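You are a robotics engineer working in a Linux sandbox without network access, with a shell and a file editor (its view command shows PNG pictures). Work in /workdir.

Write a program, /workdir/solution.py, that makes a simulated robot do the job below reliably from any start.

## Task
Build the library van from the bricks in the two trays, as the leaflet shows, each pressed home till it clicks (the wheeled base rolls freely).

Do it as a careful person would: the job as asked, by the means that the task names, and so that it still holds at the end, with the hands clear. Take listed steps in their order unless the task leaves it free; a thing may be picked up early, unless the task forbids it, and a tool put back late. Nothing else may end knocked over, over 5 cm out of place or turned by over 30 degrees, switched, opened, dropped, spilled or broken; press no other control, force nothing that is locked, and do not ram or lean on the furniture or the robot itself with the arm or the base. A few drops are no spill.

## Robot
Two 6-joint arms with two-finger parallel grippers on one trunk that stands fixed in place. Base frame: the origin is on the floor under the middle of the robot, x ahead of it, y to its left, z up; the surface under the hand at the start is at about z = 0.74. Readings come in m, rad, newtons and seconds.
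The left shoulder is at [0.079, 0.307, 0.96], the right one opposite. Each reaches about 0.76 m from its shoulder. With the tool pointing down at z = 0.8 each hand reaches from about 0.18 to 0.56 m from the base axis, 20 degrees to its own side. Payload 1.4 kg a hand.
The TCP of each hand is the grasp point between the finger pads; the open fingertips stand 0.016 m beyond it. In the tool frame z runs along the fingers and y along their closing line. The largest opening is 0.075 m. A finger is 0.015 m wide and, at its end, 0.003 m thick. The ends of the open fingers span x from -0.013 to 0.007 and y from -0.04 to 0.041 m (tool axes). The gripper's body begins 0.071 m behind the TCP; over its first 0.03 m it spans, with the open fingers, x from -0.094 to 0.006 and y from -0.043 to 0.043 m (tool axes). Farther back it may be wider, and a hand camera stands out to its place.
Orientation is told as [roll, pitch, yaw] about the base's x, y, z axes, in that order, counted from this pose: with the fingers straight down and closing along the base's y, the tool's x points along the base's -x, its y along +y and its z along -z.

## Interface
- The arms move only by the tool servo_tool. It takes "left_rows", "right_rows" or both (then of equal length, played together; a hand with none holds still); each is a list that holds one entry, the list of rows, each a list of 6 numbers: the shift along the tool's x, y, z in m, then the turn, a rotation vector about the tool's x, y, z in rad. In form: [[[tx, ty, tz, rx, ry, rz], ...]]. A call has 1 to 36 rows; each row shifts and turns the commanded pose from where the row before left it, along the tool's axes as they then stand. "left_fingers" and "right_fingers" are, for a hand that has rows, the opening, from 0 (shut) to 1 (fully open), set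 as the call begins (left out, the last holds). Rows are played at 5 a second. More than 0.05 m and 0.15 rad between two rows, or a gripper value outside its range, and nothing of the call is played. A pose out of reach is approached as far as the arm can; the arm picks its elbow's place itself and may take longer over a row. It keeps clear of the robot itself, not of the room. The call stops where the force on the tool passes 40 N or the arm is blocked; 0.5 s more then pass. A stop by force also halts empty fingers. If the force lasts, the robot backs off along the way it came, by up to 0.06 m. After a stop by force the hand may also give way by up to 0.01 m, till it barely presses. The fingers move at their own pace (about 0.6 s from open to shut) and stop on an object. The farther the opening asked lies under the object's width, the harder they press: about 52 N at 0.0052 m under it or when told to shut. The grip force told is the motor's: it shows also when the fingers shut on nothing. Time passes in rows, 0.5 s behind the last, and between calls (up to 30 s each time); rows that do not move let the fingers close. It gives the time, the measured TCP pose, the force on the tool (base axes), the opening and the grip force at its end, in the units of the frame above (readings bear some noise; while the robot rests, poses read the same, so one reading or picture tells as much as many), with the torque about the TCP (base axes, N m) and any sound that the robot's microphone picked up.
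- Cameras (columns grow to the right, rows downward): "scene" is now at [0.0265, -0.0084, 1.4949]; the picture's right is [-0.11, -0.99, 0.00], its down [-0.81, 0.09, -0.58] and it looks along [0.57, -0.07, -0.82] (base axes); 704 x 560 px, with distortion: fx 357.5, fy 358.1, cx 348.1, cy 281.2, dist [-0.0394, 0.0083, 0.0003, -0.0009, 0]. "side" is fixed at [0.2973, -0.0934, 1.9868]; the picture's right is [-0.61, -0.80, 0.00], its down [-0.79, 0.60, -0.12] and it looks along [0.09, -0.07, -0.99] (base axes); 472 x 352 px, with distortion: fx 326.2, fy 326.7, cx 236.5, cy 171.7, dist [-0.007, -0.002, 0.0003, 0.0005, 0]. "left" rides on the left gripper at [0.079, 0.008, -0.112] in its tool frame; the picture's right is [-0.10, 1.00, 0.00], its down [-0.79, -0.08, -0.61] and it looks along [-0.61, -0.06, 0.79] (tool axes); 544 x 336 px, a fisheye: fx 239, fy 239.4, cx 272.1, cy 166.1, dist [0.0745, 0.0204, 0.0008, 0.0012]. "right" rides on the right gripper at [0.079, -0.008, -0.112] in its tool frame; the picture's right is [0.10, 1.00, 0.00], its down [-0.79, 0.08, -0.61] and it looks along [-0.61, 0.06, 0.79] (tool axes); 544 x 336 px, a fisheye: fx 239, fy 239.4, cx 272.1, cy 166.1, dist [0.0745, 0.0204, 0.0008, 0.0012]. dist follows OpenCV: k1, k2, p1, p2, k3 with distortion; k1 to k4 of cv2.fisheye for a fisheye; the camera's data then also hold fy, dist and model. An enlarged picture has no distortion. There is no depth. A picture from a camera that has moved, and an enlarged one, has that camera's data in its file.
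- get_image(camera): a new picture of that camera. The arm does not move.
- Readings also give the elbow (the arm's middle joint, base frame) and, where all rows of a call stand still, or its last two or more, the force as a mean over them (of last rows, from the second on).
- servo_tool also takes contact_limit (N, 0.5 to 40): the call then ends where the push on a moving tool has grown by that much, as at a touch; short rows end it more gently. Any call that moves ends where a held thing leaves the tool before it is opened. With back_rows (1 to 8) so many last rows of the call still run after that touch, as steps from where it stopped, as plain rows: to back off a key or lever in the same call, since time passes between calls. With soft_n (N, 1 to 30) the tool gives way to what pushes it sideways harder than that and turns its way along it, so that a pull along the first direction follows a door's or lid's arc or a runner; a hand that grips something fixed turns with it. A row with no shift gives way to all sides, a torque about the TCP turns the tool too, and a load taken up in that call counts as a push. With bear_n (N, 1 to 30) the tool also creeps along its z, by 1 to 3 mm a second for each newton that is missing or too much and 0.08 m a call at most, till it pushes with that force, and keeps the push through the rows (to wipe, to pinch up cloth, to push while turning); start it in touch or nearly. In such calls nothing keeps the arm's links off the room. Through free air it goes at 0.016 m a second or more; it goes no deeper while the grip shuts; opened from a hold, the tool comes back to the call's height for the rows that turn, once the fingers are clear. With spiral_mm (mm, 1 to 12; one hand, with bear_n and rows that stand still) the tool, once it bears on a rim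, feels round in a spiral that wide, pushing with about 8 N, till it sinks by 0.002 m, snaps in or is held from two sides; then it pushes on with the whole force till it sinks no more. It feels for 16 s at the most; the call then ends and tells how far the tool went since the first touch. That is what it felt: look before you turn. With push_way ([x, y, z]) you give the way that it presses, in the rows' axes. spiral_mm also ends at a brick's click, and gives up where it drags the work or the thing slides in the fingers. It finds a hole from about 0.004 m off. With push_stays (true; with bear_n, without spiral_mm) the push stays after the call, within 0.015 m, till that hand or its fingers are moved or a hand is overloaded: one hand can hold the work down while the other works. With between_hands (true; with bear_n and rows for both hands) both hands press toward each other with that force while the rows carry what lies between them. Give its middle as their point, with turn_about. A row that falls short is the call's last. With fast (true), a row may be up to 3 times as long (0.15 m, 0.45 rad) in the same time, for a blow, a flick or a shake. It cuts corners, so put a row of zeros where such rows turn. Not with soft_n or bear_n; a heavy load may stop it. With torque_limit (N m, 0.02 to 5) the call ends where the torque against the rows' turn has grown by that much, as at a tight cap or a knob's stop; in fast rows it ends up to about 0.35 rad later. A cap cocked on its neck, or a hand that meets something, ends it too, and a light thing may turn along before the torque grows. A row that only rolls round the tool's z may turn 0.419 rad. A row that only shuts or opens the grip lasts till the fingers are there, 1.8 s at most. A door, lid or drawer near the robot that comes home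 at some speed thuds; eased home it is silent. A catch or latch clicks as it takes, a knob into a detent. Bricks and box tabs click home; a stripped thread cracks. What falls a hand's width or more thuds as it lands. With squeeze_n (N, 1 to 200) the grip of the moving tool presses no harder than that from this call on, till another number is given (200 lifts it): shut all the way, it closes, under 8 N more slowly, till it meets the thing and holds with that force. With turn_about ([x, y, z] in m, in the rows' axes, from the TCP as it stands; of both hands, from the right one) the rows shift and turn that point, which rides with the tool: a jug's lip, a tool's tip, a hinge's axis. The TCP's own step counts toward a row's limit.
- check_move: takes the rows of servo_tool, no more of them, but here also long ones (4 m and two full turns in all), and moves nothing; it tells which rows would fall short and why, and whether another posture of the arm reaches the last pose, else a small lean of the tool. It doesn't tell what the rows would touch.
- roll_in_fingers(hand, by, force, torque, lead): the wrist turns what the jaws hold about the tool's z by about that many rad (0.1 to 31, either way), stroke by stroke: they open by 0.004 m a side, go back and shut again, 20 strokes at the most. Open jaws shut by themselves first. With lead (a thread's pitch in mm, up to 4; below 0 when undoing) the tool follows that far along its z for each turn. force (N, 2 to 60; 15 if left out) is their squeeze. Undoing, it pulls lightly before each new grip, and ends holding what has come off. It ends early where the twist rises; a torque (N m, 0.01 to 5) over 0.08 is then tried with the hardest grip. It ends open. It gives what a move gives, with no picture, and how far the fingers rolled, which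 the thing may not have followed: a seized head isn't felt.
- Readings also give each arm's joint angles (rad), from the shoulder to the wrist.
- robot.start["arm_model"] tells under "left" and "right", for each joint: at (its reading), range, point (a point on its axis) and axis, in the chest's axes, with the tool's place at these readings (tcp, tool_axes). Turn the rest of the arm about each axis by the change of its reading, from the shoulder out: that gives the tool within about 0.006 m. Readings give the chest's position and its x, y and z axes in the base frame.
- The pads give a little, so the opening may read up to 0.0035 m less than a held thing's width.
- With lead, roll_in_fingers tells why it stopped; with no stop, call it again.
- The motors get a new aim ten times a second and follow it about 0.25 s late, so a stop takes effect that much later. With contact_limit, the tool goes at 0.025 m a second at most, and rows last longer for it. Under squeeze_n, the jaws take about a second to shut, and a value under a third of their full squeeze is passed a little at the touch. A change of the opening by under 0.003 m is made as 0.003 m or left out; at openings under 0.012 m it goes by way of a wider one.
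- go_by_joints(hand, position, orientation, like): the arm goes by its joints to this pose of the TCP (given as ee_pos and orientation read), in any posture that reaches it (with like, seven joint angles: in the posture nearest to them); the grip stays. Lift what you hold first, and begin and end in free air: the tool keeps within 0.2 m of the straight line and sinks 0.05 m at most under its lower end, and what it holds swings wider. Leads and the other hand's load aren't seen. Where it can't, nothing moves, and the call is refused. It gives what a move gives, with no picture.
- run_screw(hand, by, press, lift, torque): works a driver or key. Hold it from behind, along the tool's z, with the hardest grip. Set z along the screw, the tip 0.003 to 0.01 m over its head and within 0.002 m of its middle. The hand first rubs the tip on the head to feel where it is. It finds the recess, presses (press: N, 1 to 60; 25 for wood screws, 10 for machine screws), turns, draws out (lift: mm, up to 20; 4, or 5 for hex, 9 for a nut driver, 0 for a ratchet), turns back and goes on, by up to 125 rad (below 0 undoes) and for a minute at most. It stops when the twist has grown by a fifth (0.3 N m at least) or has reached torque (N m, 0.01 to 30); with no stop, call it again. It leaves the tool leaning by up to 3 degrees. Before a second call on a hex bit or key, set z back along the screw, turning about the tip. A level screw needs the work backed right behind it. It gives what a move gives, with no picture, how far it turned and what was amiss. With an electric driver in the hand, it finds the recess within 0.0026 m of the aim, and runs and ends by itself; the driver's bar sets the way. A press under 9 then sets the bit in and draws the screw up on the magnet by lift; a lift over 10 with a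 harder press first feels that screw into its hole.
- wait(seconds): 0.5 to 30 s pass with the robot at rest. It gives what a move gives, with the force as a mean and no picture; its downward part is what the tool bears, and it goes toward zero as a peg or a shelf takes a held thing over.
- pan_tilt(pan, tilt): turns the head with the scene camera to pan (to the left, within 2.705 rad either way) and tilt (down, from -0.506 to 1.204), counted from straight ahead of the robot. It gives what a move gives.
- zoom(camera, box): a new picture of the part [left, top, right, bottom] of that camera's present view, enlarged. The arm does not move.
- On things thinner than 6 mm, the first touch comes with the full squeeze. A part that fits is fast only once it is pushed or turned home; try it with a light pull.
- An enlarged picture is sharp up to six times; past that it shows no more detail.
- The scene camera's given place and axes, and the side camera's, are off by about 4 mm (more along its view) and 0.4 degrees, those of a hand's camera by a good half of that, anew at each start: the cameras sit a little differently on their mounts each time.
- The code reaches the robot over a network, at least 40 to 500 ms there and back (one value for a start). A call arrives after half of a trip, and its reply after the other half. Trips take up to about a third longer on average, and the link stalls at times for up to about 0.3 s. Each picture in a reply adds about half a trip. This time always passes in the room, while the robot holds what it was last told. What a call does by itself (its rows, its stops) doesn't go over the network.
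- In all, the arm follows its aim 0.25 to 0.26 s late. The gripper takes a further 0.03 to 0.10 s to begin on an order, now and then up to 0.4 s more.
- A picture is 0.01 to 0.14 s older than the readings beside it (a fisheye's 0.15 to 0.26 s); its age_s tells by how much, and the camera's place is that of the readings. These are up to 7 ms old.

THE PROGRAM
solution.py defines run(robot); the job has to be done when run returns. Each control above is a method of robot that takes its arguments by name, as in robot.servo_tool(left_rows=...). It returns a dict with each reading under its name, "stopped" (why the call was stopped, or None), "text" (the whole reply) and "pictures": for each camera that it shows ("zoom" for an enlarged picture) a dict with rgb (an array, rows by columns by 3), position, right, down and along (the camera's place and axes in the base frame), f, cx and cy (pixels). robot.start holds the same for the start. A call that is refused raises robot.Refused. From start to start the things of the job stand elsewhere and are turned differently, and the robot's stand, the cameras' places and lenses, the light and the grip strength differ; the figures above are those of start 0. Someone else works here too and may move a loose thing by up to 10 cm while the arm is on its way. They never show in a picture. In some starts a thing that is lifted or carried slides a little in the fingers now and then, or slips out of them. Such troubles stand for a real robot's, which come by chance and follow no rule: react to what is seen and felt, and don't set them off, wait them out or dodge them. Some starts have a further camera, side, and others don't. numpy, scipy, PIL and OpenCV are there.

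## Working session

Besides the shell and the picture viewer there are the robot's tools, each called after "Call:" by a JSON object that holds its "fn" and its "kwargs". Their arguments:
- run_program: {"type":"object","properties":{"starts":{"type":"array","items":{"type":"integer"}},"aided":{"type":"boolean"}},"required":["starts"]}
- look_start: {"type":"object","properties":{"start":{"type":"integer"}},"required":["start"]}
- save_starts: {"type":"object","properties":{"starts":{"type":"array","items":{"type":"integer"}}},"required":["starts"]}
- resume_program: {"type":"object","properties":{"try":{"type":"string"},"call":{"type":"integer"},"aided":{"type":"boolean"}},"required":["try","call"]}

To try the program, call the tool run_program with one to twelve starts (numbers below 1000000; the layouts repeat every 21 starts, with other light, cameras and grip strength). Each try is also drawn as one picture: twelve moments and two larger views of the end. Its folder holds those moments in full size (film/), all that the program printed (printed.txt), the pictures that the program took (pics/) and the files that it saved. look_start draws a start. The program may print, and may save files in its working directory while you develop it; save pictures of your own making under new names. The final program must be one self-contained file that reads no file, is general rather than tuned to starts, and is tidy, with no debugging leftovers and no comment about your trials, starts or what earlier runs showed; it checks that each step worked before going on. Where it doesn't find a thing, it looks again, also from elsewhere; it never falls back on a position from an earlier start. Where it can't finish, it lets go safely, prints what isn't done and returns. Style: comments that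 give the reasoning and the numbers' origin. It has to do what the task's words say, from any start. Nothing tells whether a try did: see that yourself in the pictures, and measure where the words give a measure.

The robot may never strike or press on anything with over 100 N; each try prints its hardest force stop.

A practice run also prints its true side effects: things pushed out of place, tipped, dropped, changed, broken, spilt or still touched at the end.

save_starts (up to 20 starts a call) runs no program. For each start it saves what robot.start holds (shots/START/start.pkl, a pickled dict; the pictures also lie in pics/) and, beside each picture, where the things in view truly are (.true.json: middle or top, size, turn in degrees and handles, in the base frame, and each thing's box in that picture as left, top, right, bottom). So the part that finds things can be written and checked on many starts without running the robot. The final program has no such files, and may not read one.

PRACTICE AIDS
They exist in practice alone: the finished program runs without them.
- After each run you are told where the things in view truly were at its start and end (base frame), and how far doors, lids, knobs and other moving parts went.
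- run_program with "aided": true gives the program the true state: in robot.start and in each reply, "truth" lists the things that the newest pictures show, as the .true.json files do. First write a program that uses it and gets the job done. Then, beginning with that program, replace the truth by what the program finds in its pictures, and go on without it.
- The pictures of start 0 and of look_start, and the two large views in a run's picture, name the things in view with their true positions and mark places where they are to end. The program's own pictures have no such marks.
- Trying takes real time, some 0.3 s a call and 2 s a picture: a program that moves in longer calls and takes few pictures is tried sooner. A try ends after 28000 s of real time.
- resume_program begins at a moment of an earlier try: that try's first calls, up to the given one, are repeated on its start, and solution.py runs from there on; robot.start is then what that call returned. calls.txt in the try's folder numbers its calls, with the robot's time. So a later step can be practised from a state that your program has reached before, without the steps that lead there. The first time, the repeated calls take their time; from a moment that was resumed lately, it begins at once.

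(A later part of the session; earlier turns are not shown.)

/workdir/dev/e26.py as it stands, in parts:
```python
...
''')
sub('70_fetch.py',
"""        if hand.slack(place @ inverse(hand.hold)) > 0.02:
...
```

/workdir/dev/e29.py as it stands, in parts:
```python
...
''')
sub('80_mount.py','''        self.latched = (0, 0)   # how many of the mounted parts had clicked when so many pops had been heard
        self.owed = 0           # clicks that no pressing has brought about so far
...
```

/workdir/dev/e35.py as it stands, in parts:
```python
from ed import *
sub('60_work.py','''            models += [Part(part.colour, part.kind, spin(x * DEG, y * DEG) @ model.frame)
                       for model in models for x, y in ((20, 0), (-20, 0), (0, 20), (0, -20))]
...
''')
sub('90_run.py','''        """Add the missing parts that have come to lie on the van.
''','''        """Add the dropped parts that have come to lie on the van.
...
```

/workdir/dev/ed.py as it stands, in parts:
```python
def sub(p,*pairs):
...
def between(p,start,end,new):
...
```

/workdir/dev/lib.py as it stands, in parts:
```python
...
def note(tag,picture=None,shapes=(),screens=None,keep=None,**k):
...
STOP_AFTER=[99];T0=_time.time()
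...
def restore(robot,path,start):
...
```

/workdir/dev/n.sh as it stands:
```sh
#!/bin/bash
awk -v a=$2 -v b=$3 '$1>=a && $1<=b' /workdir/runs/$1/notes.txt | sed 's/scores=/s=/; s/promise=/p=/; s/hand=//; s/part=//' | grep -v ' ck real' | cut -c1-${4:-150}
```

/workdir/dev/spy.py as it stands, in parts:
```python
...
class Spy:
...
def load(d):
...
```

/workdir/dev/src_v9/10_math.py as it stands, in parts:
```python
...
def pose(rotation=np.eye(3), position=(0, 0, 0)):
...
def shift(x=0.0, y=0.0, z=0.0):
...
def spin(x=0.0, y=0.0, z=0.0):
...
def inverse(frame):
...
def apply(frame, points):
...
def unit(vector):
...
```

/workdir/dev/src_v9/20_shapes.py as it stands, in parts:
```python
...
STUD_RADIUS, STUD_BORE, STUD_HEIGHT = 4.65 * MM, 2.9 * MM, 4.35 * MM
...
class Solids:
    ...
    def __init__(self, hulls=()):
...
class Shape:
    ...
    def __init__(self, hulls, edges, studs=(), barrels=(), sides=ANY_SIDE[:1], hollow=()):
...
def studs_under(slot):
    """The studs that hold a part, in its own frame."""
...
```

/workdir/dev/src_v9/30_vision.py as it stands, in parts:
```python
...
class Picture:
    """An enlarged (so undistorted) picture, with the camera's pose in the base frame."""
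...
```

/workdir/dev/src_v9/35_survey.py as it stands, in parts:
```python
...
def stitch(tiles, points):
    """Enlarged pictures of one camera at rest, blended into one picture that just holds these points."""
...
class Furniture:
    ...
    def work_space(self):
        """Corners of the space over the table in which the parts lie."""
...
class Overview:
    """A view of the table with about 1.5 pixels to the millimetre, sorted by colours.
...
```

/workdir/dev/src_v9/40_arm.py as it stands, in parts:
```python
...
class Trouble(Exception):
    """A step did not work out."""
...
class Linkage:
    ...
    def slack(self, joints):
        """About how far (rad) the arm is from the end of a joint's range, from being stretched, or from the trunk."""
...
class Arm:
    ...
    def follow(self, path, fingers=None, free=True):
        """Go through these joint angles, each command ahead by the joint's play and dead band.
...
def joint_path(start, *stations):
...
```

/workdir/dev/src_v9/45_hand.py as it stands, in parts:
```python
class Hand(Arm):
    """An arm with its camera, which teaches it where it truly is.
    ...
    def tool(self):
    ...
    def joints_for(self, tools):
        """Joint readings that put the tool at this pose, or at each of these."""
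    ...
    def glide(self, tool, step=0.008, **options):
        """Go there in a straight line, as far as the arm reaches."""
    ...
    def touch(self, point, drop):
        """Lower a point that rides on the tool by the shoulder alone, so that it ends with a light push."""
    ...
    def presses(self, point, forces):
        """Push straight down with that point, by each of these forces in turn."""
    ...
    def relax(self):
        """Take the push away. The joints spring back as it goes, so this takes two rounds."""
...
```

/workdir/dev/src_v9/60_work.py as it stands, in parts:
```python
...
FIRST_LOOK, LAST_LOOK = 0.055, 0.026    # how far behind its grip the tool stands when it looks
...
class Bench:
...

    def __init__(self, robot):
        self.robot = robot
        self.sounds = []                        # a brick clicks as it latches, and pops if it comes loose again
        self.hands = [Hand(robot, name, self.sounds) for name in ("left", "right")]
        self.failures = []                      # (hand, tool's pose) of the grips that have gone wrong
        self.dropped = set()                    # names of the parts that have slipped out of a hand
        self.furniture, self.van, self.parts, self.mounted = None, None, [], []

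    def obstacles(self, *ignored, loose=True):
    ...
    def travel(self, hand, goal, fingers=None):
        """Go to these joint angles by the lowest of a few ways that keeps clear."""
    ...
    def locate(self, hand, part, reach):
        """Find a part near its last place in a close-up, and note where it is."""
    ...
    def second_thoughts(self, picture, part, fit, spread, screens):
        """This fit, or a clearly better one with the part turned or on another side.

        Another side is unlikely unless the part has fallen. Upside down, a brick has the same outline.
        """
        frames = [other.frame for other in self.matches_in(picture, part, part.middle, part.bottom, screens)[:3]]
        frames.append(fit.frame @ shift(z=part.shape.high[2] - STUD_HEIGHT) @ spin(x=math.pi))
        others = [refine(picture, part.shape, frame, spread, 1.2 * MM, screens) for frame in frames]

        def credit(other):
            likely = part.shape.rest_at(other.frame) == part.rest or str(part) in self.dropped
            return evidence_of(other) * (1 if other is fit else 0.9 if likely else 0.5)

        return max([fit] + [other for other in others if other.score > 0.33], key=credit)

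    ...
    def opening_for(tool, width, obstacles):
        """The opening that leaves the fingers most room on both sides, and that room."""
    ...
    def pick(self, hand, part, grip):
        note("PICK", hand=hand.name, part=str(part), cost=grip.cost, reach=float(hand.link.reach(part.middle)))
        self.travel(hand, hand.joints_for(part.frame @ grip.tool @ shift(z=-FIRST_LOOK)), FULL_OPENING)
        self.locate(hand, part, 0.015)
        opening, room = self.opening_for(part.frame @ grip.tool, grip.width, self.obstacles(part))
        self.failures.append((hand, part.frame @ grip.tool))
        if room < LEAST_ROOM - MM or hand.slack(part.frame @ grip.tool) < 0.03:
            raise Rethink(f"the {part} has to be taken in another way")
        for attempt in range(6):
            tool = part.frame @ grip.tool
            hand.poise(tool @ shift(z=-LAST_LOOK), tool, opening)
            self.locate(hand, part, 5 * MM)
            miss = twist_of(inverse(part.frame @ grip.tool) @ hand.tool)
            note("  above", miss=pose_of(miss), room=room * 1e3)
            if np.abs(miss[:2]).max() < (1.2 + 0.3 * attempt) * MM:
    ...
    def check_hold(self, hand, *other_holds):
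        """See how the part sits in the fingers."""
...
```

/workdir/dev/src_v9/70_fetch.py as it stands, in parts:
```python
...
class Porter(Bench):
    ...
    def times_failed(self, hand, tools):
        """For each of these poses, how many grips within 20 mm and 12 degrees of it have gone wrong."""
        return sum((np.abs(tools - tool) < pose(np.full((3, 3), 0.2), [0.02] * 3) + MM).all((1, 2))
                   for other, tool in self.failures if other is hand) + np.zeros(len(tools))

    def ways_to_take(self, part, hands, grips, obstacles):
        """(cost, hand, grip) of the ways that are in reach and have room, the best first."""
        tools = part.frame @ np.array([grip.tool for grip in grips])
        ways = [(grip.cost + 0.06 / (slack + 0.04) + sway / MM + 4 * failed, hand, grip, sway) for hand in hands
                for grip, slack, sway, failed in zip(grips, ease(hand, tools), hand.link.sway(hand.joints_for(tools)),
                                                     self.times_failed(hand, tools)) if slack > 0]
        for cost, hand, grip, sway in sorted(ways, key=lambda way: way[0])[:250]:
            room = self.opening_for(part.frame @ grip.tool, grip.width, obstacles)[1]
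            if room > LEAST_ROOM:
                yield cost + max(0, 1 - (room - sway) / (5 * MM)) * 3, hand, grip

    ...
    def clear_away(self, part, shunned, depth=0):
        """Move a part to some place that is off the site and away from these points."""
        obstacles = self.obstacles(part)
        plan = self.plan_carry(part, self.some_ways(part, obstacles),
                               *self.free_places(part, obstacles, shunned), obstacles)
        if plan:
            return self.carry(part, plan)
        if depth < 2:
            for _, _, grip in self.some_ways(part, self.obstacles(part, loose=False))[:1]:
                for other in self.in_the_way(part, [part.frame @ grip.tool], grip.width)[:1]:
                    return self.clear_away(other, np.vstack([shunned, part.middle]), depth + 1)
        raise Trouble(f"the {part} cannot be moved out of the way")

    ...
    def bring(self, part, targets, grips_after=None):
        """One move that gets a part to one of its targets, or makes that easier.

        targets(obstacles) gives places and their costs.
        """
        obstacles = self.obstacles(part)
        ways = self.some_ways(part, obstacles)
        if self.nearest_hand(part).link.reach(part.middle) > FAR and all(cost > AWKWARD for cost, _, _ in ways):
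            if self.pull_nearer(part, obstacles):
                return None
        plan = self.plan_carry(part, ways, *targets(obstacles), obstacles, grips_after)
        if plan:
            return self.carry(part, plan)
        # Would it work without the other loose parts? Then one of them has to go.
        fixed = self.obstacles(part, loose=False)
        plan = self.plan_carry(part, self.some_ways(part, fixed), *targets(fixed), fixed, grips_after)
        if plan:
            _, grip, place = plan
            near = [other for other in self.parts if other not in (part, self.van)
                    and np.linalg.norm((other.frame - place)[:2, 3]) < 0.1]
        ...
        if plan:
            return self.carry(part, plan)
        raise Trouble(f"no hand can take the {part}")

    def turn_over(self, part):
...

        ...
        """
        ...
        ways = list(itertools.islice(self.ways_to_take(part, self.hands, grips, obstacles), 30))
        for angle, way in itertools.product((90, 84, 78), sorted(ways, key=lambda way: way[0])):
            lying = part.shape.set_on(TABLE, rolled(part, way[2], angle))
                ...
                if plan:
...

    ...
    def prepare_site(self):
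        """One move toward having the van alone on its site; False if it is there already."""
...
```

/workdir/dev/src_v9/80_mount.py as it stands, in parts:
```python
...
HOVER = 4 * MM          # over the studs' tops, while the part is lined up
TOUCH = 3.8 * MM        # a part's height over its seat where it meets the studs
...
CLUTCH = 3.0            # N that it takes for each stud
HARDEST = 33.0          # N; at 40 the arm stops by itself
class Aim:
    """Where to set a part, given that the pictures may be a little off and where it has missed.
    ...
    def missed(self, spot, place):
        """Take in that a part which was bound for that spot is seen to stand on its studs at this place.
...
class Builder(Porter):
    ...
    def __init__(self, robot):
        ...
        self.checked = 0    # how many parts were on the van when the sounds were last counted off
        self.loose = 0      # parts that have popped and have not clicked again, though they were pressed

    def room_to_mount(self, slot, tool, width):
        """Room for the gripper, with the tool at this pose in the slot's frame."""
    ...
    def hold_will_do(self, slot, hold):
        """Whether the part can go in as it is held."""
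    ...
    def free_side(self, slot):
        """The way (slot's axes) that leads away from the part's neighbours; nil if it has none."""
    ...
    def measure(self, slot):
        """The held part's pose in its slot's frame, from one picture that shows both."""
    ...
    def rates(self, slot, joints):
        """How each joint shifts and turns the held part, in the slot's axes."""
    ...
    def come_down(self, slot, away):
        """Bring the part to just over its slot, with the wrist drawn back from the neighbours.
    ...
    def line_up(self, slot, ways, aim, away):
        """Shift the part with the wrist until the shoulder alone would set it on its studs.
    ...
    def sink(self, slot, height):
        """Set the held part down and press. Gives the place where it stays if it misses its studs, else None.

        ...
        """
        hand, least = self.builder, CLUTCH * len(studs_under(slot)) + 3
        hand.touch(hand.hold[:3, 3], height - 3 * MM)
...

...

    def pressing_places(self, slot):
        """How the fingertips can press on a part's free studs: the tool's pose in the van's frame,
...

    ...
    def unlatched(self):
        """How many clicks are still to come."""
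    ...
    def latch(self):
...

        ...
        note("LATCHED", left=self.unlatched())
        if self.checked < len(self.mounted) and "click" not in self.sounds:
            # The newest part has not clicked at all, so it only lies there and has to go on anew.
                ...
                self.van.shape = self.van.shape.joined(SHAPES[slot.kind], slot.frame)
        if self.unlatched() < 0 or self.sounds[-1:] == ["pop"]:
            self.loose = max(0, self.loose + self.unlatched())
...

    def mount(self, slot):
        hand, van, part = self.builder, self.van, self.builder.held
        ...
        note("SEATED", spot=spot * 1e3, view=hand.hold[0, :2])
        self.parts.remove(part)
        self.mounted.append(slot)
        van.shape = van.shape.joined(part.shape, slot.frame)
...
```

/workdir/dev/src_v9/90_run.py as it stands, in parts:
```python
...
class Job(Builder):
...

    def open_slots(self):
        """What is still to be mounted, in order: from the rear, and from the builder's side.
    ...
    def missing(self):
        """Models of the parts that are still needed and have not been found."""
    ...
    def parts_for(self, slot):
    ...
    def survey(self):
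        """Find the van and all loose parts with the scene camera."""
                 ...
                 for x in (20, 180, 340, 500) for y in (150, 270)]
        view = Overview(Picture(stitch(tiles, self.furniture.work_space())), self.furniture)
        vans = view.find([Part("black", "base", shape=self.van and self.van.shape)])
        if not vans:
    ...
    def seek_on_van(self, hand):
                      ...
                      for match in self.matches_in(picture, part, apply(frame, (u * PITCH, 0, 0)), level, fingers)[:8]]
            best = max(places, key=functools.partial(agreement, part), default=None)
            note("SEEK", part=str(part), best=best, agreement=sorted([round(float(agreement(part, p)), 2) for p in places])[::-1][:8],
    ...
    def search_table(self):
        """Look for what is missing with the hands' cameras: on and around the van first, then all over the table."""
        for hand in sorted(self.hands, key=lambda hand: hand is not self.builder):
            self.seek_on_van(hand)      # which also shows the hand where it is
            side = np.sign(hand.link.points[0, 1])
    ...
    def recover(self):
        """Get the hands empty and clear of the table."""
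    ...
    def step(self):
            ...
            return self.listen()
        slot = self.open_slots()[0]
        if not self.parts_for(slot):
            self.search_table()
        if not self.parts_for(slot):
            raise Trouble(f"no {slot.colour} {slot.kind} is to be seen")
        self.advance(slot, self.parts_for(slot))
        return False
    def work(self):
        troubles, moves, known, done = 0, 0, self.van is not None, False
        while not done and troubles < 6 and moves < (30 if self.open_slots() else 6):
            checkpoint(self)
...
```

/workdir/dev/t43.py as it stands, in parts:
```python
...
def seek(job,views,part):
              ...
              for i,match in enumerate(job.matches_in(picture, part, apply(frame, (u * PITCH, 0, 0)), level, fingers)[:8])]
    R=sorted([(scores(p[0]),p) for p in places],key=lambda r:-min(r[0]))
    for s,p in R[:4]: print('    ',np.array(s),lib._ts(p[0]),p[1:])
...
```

```bash
cd /workdir/dev && cat > e36.py <<'E'
from ed import *
between('80_mount.py','''        hand, least = self.builder, CLUTCH * len(studs_under(slot)) + 3''','''    def pressing_places''','''        hand, studs = self.builder, studs_under(slot)
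        forces = sorted({min((CLUTCH * len(studs) + 3) * more, HARDEST) for more in (1, 1.5, 2.2)})
        hand.touch(hand.hold[:3, 3], height - 3 * MM)
        for force in hand.presses(hand.hold[:3, 3], forces):
            seen = self.pose_on(slot)
            if seen[2, 3] < 1.2 * MM or apply(seen, studs)[:, 2].min() > 3.3 * MM or self.unlatched() < 0:
                break
        hand.relax()
        # The arm has sprung back, so the van's place is read anew, which also gives a second opinion.
        down = self.pose_on(slot)[2, 3] < 3.3 * MM and seen[2, 3] < (2.8 if force == HARDEST else 1.5) * MM
        clicked = self.unlatched() + self.loose < 0     # and that can have been no other part
        return None if down or clicked else seen[:3, 3]

    def pose_on(self, slot):
        """Of a part on its slot. One that can't be made out counts as down, as lifting it might lift the van."""
        try:
            return self.measure(slot)
        except Trouble:
            return np.eye(4)

    def height_over(self, slot):
        return (inverse(self.van.frame @ slot.frame) @ self.builder.tool @ self.builder.hold)[2, 3]

    def lift_off(self, slot):
        """Raise the held part clear of the studs. If the van comes along, set both back and give False."""
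        hand, start, before = self.builder, self.builder.tool[2, 3], self.height_over(slot)
        if before > TOUCH + 1.5 * MM:
            return True
        for _ in range(3):      # after a press, the shoulder does not always come at once
            lift = np.eye(6)[SHOULDER] * (HOVER + MM) / self.rates(slot, hand.joints)[2, SHOULDER]
            hand.follow(joint_path(hand.joints, hand.joints + lift))
            if self.pose_on(slot)[2, 3] > max(before + 2 * MM, TOUCH - MM):
                return True
            if hand.tool[2, 3] > start + HOVER:
                break
        note("STUCK")
        hand.touch(hand.hold[:3, 3], hand.tool[2, 3] - start)
        hand.relax()
        self.stuck = slot
        return False

''')
between('80_mount.py','''    def mount(self, slot):''','''        self.parts.remove(part)
        self.mounted.append''','''    def seat(self, slot):
        """Line the held part up and press, over and over until its studs hold it."""
        hand, van = self.builder, self.van
        away, aim, ways = self.free_side(slot), Aim(slot.kind, unit(hand.hold[0, :2])), None
        for _ in range(14):
            if ways is None:
                if not self.hold_will_do(slot, hand.hold):
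                    raise Trouble(f"the {hand.held} has slid too far in the fingers")
                ways = self.come_down(slot, away)
            lined_up = self.line_up(slot, ways, aim, away)
            if lined_up is None:
                if not self.lift_off(slot):
                    return
                hand.glide(shift(z=van.shape.high[2] - slot.frame[2, 3] + 3 * MM) @ hand.tool)
                ways = None
            else:
                spot, height = lined_up
                place = self.sink(slot, height)
                if place is None or not self.lift_off(slot):
                    return
                note("MISSED", spot=spot * 1e3)
                aim.missed(spot, place)
            self.locate(hand, van, 6 * MM)      # it may have rolled
        raise Trouble(f"the {hand.held} does not find its studs")

    def mount(self, slot):
        hand, van, part = self.builder, self.van, self.builder.held
        note("MOUNT", slot=str(slot))
        above = van.frame @ slot.frame @ shift(z=van.shape.high[2] - slot.frame[2, 3] + 0.025)
        self.travel(hand, hand.joints_for(above @ inverse(hand.hold)))
        self.check_hold(hand)
        self.locate(hand, van, 0.012)
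        try:
            self.seat(slot)
        except Trouble:     # the part is then set aside, so it must not hang on the van
            if hand.opening < NOTHING_HELD or self.lift_off(slot):
                raise
        note("SEATED")
''')
sub('80_mount.py','''though they were pressed
''','''though they were pressed
        self.stuck = None   # the last slot whose part did not come off when it was lifted
''',
'''        if self.checked < len(self.mounted) and "click" not in self.sounds:''',
'''        if self.checked < len(self.mounted) and "click" not in self.sounds and self.mounted[-1] != self.stuck:''',
'''self.unlatched() < 0 or self.sounds[-1:] == ["pop"]:''','''self.unlatched() < 0 or self.sounds[-1:] != ["click"]:''')
E
python e36.py; grep -n "class Slot" -A14 ../src/20_shapes.py; grep -n "def checkpoint" -A12 lib.py; ls ../runs/043_start130/ck | tail -12 | tr '\n' ' '
```

```text
262:class Slot:
263-    """A part's place on the base: in studs from its middle toward the front (u)
264-    and the left (v), in plates over the deck, and its yaw in degrees."""
265-
266-    def __init__(self, colour, kind, u, v, level, yaw):
267-        self.colour, self.kind, self.u, self.v = colour, kind, u, v
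268-        self.frame = flat(u * PITCH, v * PITCH, DECK_TOP + level * PLATE_HEIGHT, yaw * DEG)
269-
270-    def __str__(self):
271-        return f"{self.colour} {self.kind} at ({self.u}, {self.v})"
272-
273-
274-# The steps as the leaflet on the table pictures them.
275-LEAFLET = [
276-    [Slot("teal", "brick 2x4", -2, v, 0, 0) for v in (-1, 1)],
28:def checkpoint(job):
29-    n=SPY[0].n;_os.makedirs('ck',exist_ok=True)
30-    idx=lambda p: None if p is None else job.parts.index(p)
31-    S=dict(hands=[{k:v for k,v in h.__dict__.items() if k not in('robot','held','sounds','link')} for h in job.hands],held=[idx(h.held) for h in job.hands],
32-        parts=job.parts,van=idx(job.van),furniture=job.furniture,mounted=[_SLOTS.index(s) for s in job.mounted],site=job.site,builder=job.builder and job.hands.index(job.builder),n=n,
33-        rest={k:v for k,v in job.__dict__.items() if k not in('robot','hands','parts','van','furniture','mounted','site','builder','failures')})
34-    _pk.dump(S,open(f'ck/{n:04d}.pkl','wb'));note('ck',real=int(_time.time()-T0),cpu=int(_time.process_time()),mounted=len(job.mounted))
35-    if len(job.mounted)>=STOP_AFTER[0]: raise Enough()
36-def restore(robot,path,start):
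37-    S=_pk.load(open(path,'rb'));robot.start=_pk.load(open(f'/workdir/shots/{start%21}/start.pkl','rb'))
38-    job=Job(robot);job.parts=S['parts'];job.van=job.parts[S['van']];job.furniture=S['furniture'];job.mounted=[_SLOTS[i] for i in S['mounted']];job.site=S['site']
39-    for h,d,i in zip(job.hands,S['hands'],S['held']): d.pop('link',0);h.__dict__.update(d);h.held=None if i is None else job.parts[i]
40-    for p in job.parts: p.shape=SHAPES[p.kind]
1061.pkl 1076.pkl 1150.pkl 1197.pkl 1216.pkl 1276.pkl 1295.pkl 1387.pkl 1404.pkl 1413.pkl 1422.pkl 1431.pkl 
```

```bash
cd /workdir/dev && cat > e37.py <<'E'
from ed import *
between('80_mount.py','''        if before > TOUCH + 1.5 * MM:''','''    def pressing_places''','''        with contextlib.suppress(Trouble):      # a part that can't be made out may hang on the van, too
            for _ in range(3):                  # after a press, the shoulder does not always come at once
                lift = np.eye(6)[SHOULDER] * (HOVER + MM) / self.rates(slot, hand.joints)[2, SHOULDER]
                hand.follow(joint_path(hand.joints, hand.joints + lift))
                if self.measure(slot)[2, 3] > max(before + 2 * MM, TOUCH - MM):
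                    return True
                if hand.tool[2, 3] > start + HOVER:
                    self.stuck = slot
                    break
        note("STUCK")
        hand.touch(hand.hold[:3, 3], hand.tool[2, 3] - start)
        hand.relax()
        return False

    def comes_free(self, slot):
        return self.height_over(slot) > TOUCH + 1.5 * MM or self.lift_off(slot)

''')
sub('80_mount.py','''                if not self.lift_off(slot):
                    return
                hand.glide''','''                if not self.comes_free(slot):
                    return
                hand.glide''','NOTHING_HELD or self.lift_off(slot)','NOTHING_HELD or self.comes_free(slot)')
E
python e37.py; cat > x6.py <<'E'
# dev only: the first press ends the sinking, as it did when the plate got stuck half way
from lib import *
import lib
def go(job):
    presses=Hand.presses; first=[True]
    def once(self,point,forces):
        if self.held and first[0]: first[0]=False; forces=forces[:1]
        return presses(self,point,forces)
    Hand.presses=once
    STOP_AFTER[0]=len(job.mounted)+1
    try: job.work()
    except Enough: pass
E
cd .. && python dev/gox.py x6 043_start130 1295
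```

```text
(no output)
```

Call:
{"fn": "resume_program", "kwargs": {"try": "043_start130", "call": 1295}}

```text
start 130: the program ran to its end; ended at 3311 s after 68 calls; force stops 0; side effects: none; picture: runs/044_start130/film.png
truly, at the start (base frame, m): black wheeled base middle [0.548, -0.062, 0.758], turned 174.0 degrees; teal two-by-four brick middle [0.602, -0.461, 0.758], turned 32.0 degrees; teal two-by-four brick middle [0.564, -0.173, 0.752], turned 98.0 degrees; teal two-by-four brick middle [0.288, 0.106, 0.752], turned -153.0 degrees; teal two-by-four sloped brick middle [0.295, -0.425, 0.752], turned -170.0 degrees; red one-by-two brick middle [0.543, 0.444, 0.752], turned -97.0 degrees; yellow one-by-two brick middle [0.609, 0.309, 0.758], turned 178.0 degrees; blue one-by-two brick middle [0.502, 0.18, 0.758], turned -134.0 degrees; green one-by-two brick middle [0.418, -0.148, 0.752], turned -51.0 degrees; purple one-by-two brick middle [0.452, -0.441, 0.758], turned -59.0 degrees; orange one-by-two brick middle [0.635, 0.272, 0.758], turned -83.0 degrees; white one-by-two window frame middle [0.499, -0.182, 0.761], turned 59.0 degrees; white one-by-two window frame middle [0.261, -0.309, 0.761], turned 30.0 degrees; white one-by-four window frame middle [0.573, -0.334, 0.767], turned -8.0 degrees; white one-by-four window frame middle [0.605, -0.286, 0.767], turned -162.0 degrees; teal two-by-four building plate middle [0.367, 0.475, 0.745], turned 154.0 degrees
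truly, at the end (base frame, m): black wheeled base middle [0.341, -0.13, 0.758], turned -60.0 degrees; teal two-by-four brick middle [0.349, -0.143, 0.784], turned -150.0 degrees; teal two-by-four brick middle [0.339, -0.094, 0.784], turned -60.0 degrees; teal two-by-four brick middle [0.311, -0.11, 0.784], turned 120.0 degrees; teal two-by-four sloped brick middle [0.365, -0.171, 0.784], turned -60.0 degrees; red one-by-two brick middle [0.321, -0.095, 0.803], turned 30.0 degrees; yellow one-by-two brick middle [0.329, -0.109, 0.803], turned 30.0 degrees; blue one-by-two brick middle [0.337, -0.123, 0.803], turned 30.0 degrees; green one-by-two brick middle [0.321, -0.095, 0.822], turned 30.0 degrees; purple one-by-two brick middle [0.329, -0.109, 0.822], turned -151.0 degrees; orange one-by-two brick middle [0.337, -0.123, 0.822], turned 29.0 degrees; white one-by-two window frame middle [0.328, -0.155, 0.812], turned -60.0 degrees; white one-by-two window frame middle [0.37, -0.132, 0.812], turned -60.0 degrees; white one-by-four window frame middle [0.361, -0.164, 0.812], turned 30.0 degrees; white one-by-four window frame middle [0.313, -0.081, 0.813], turned 30.0 degrees; teal two-by-four building plate middle [0.311, -0.11, 0.835], turned 120.0 degrees
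```

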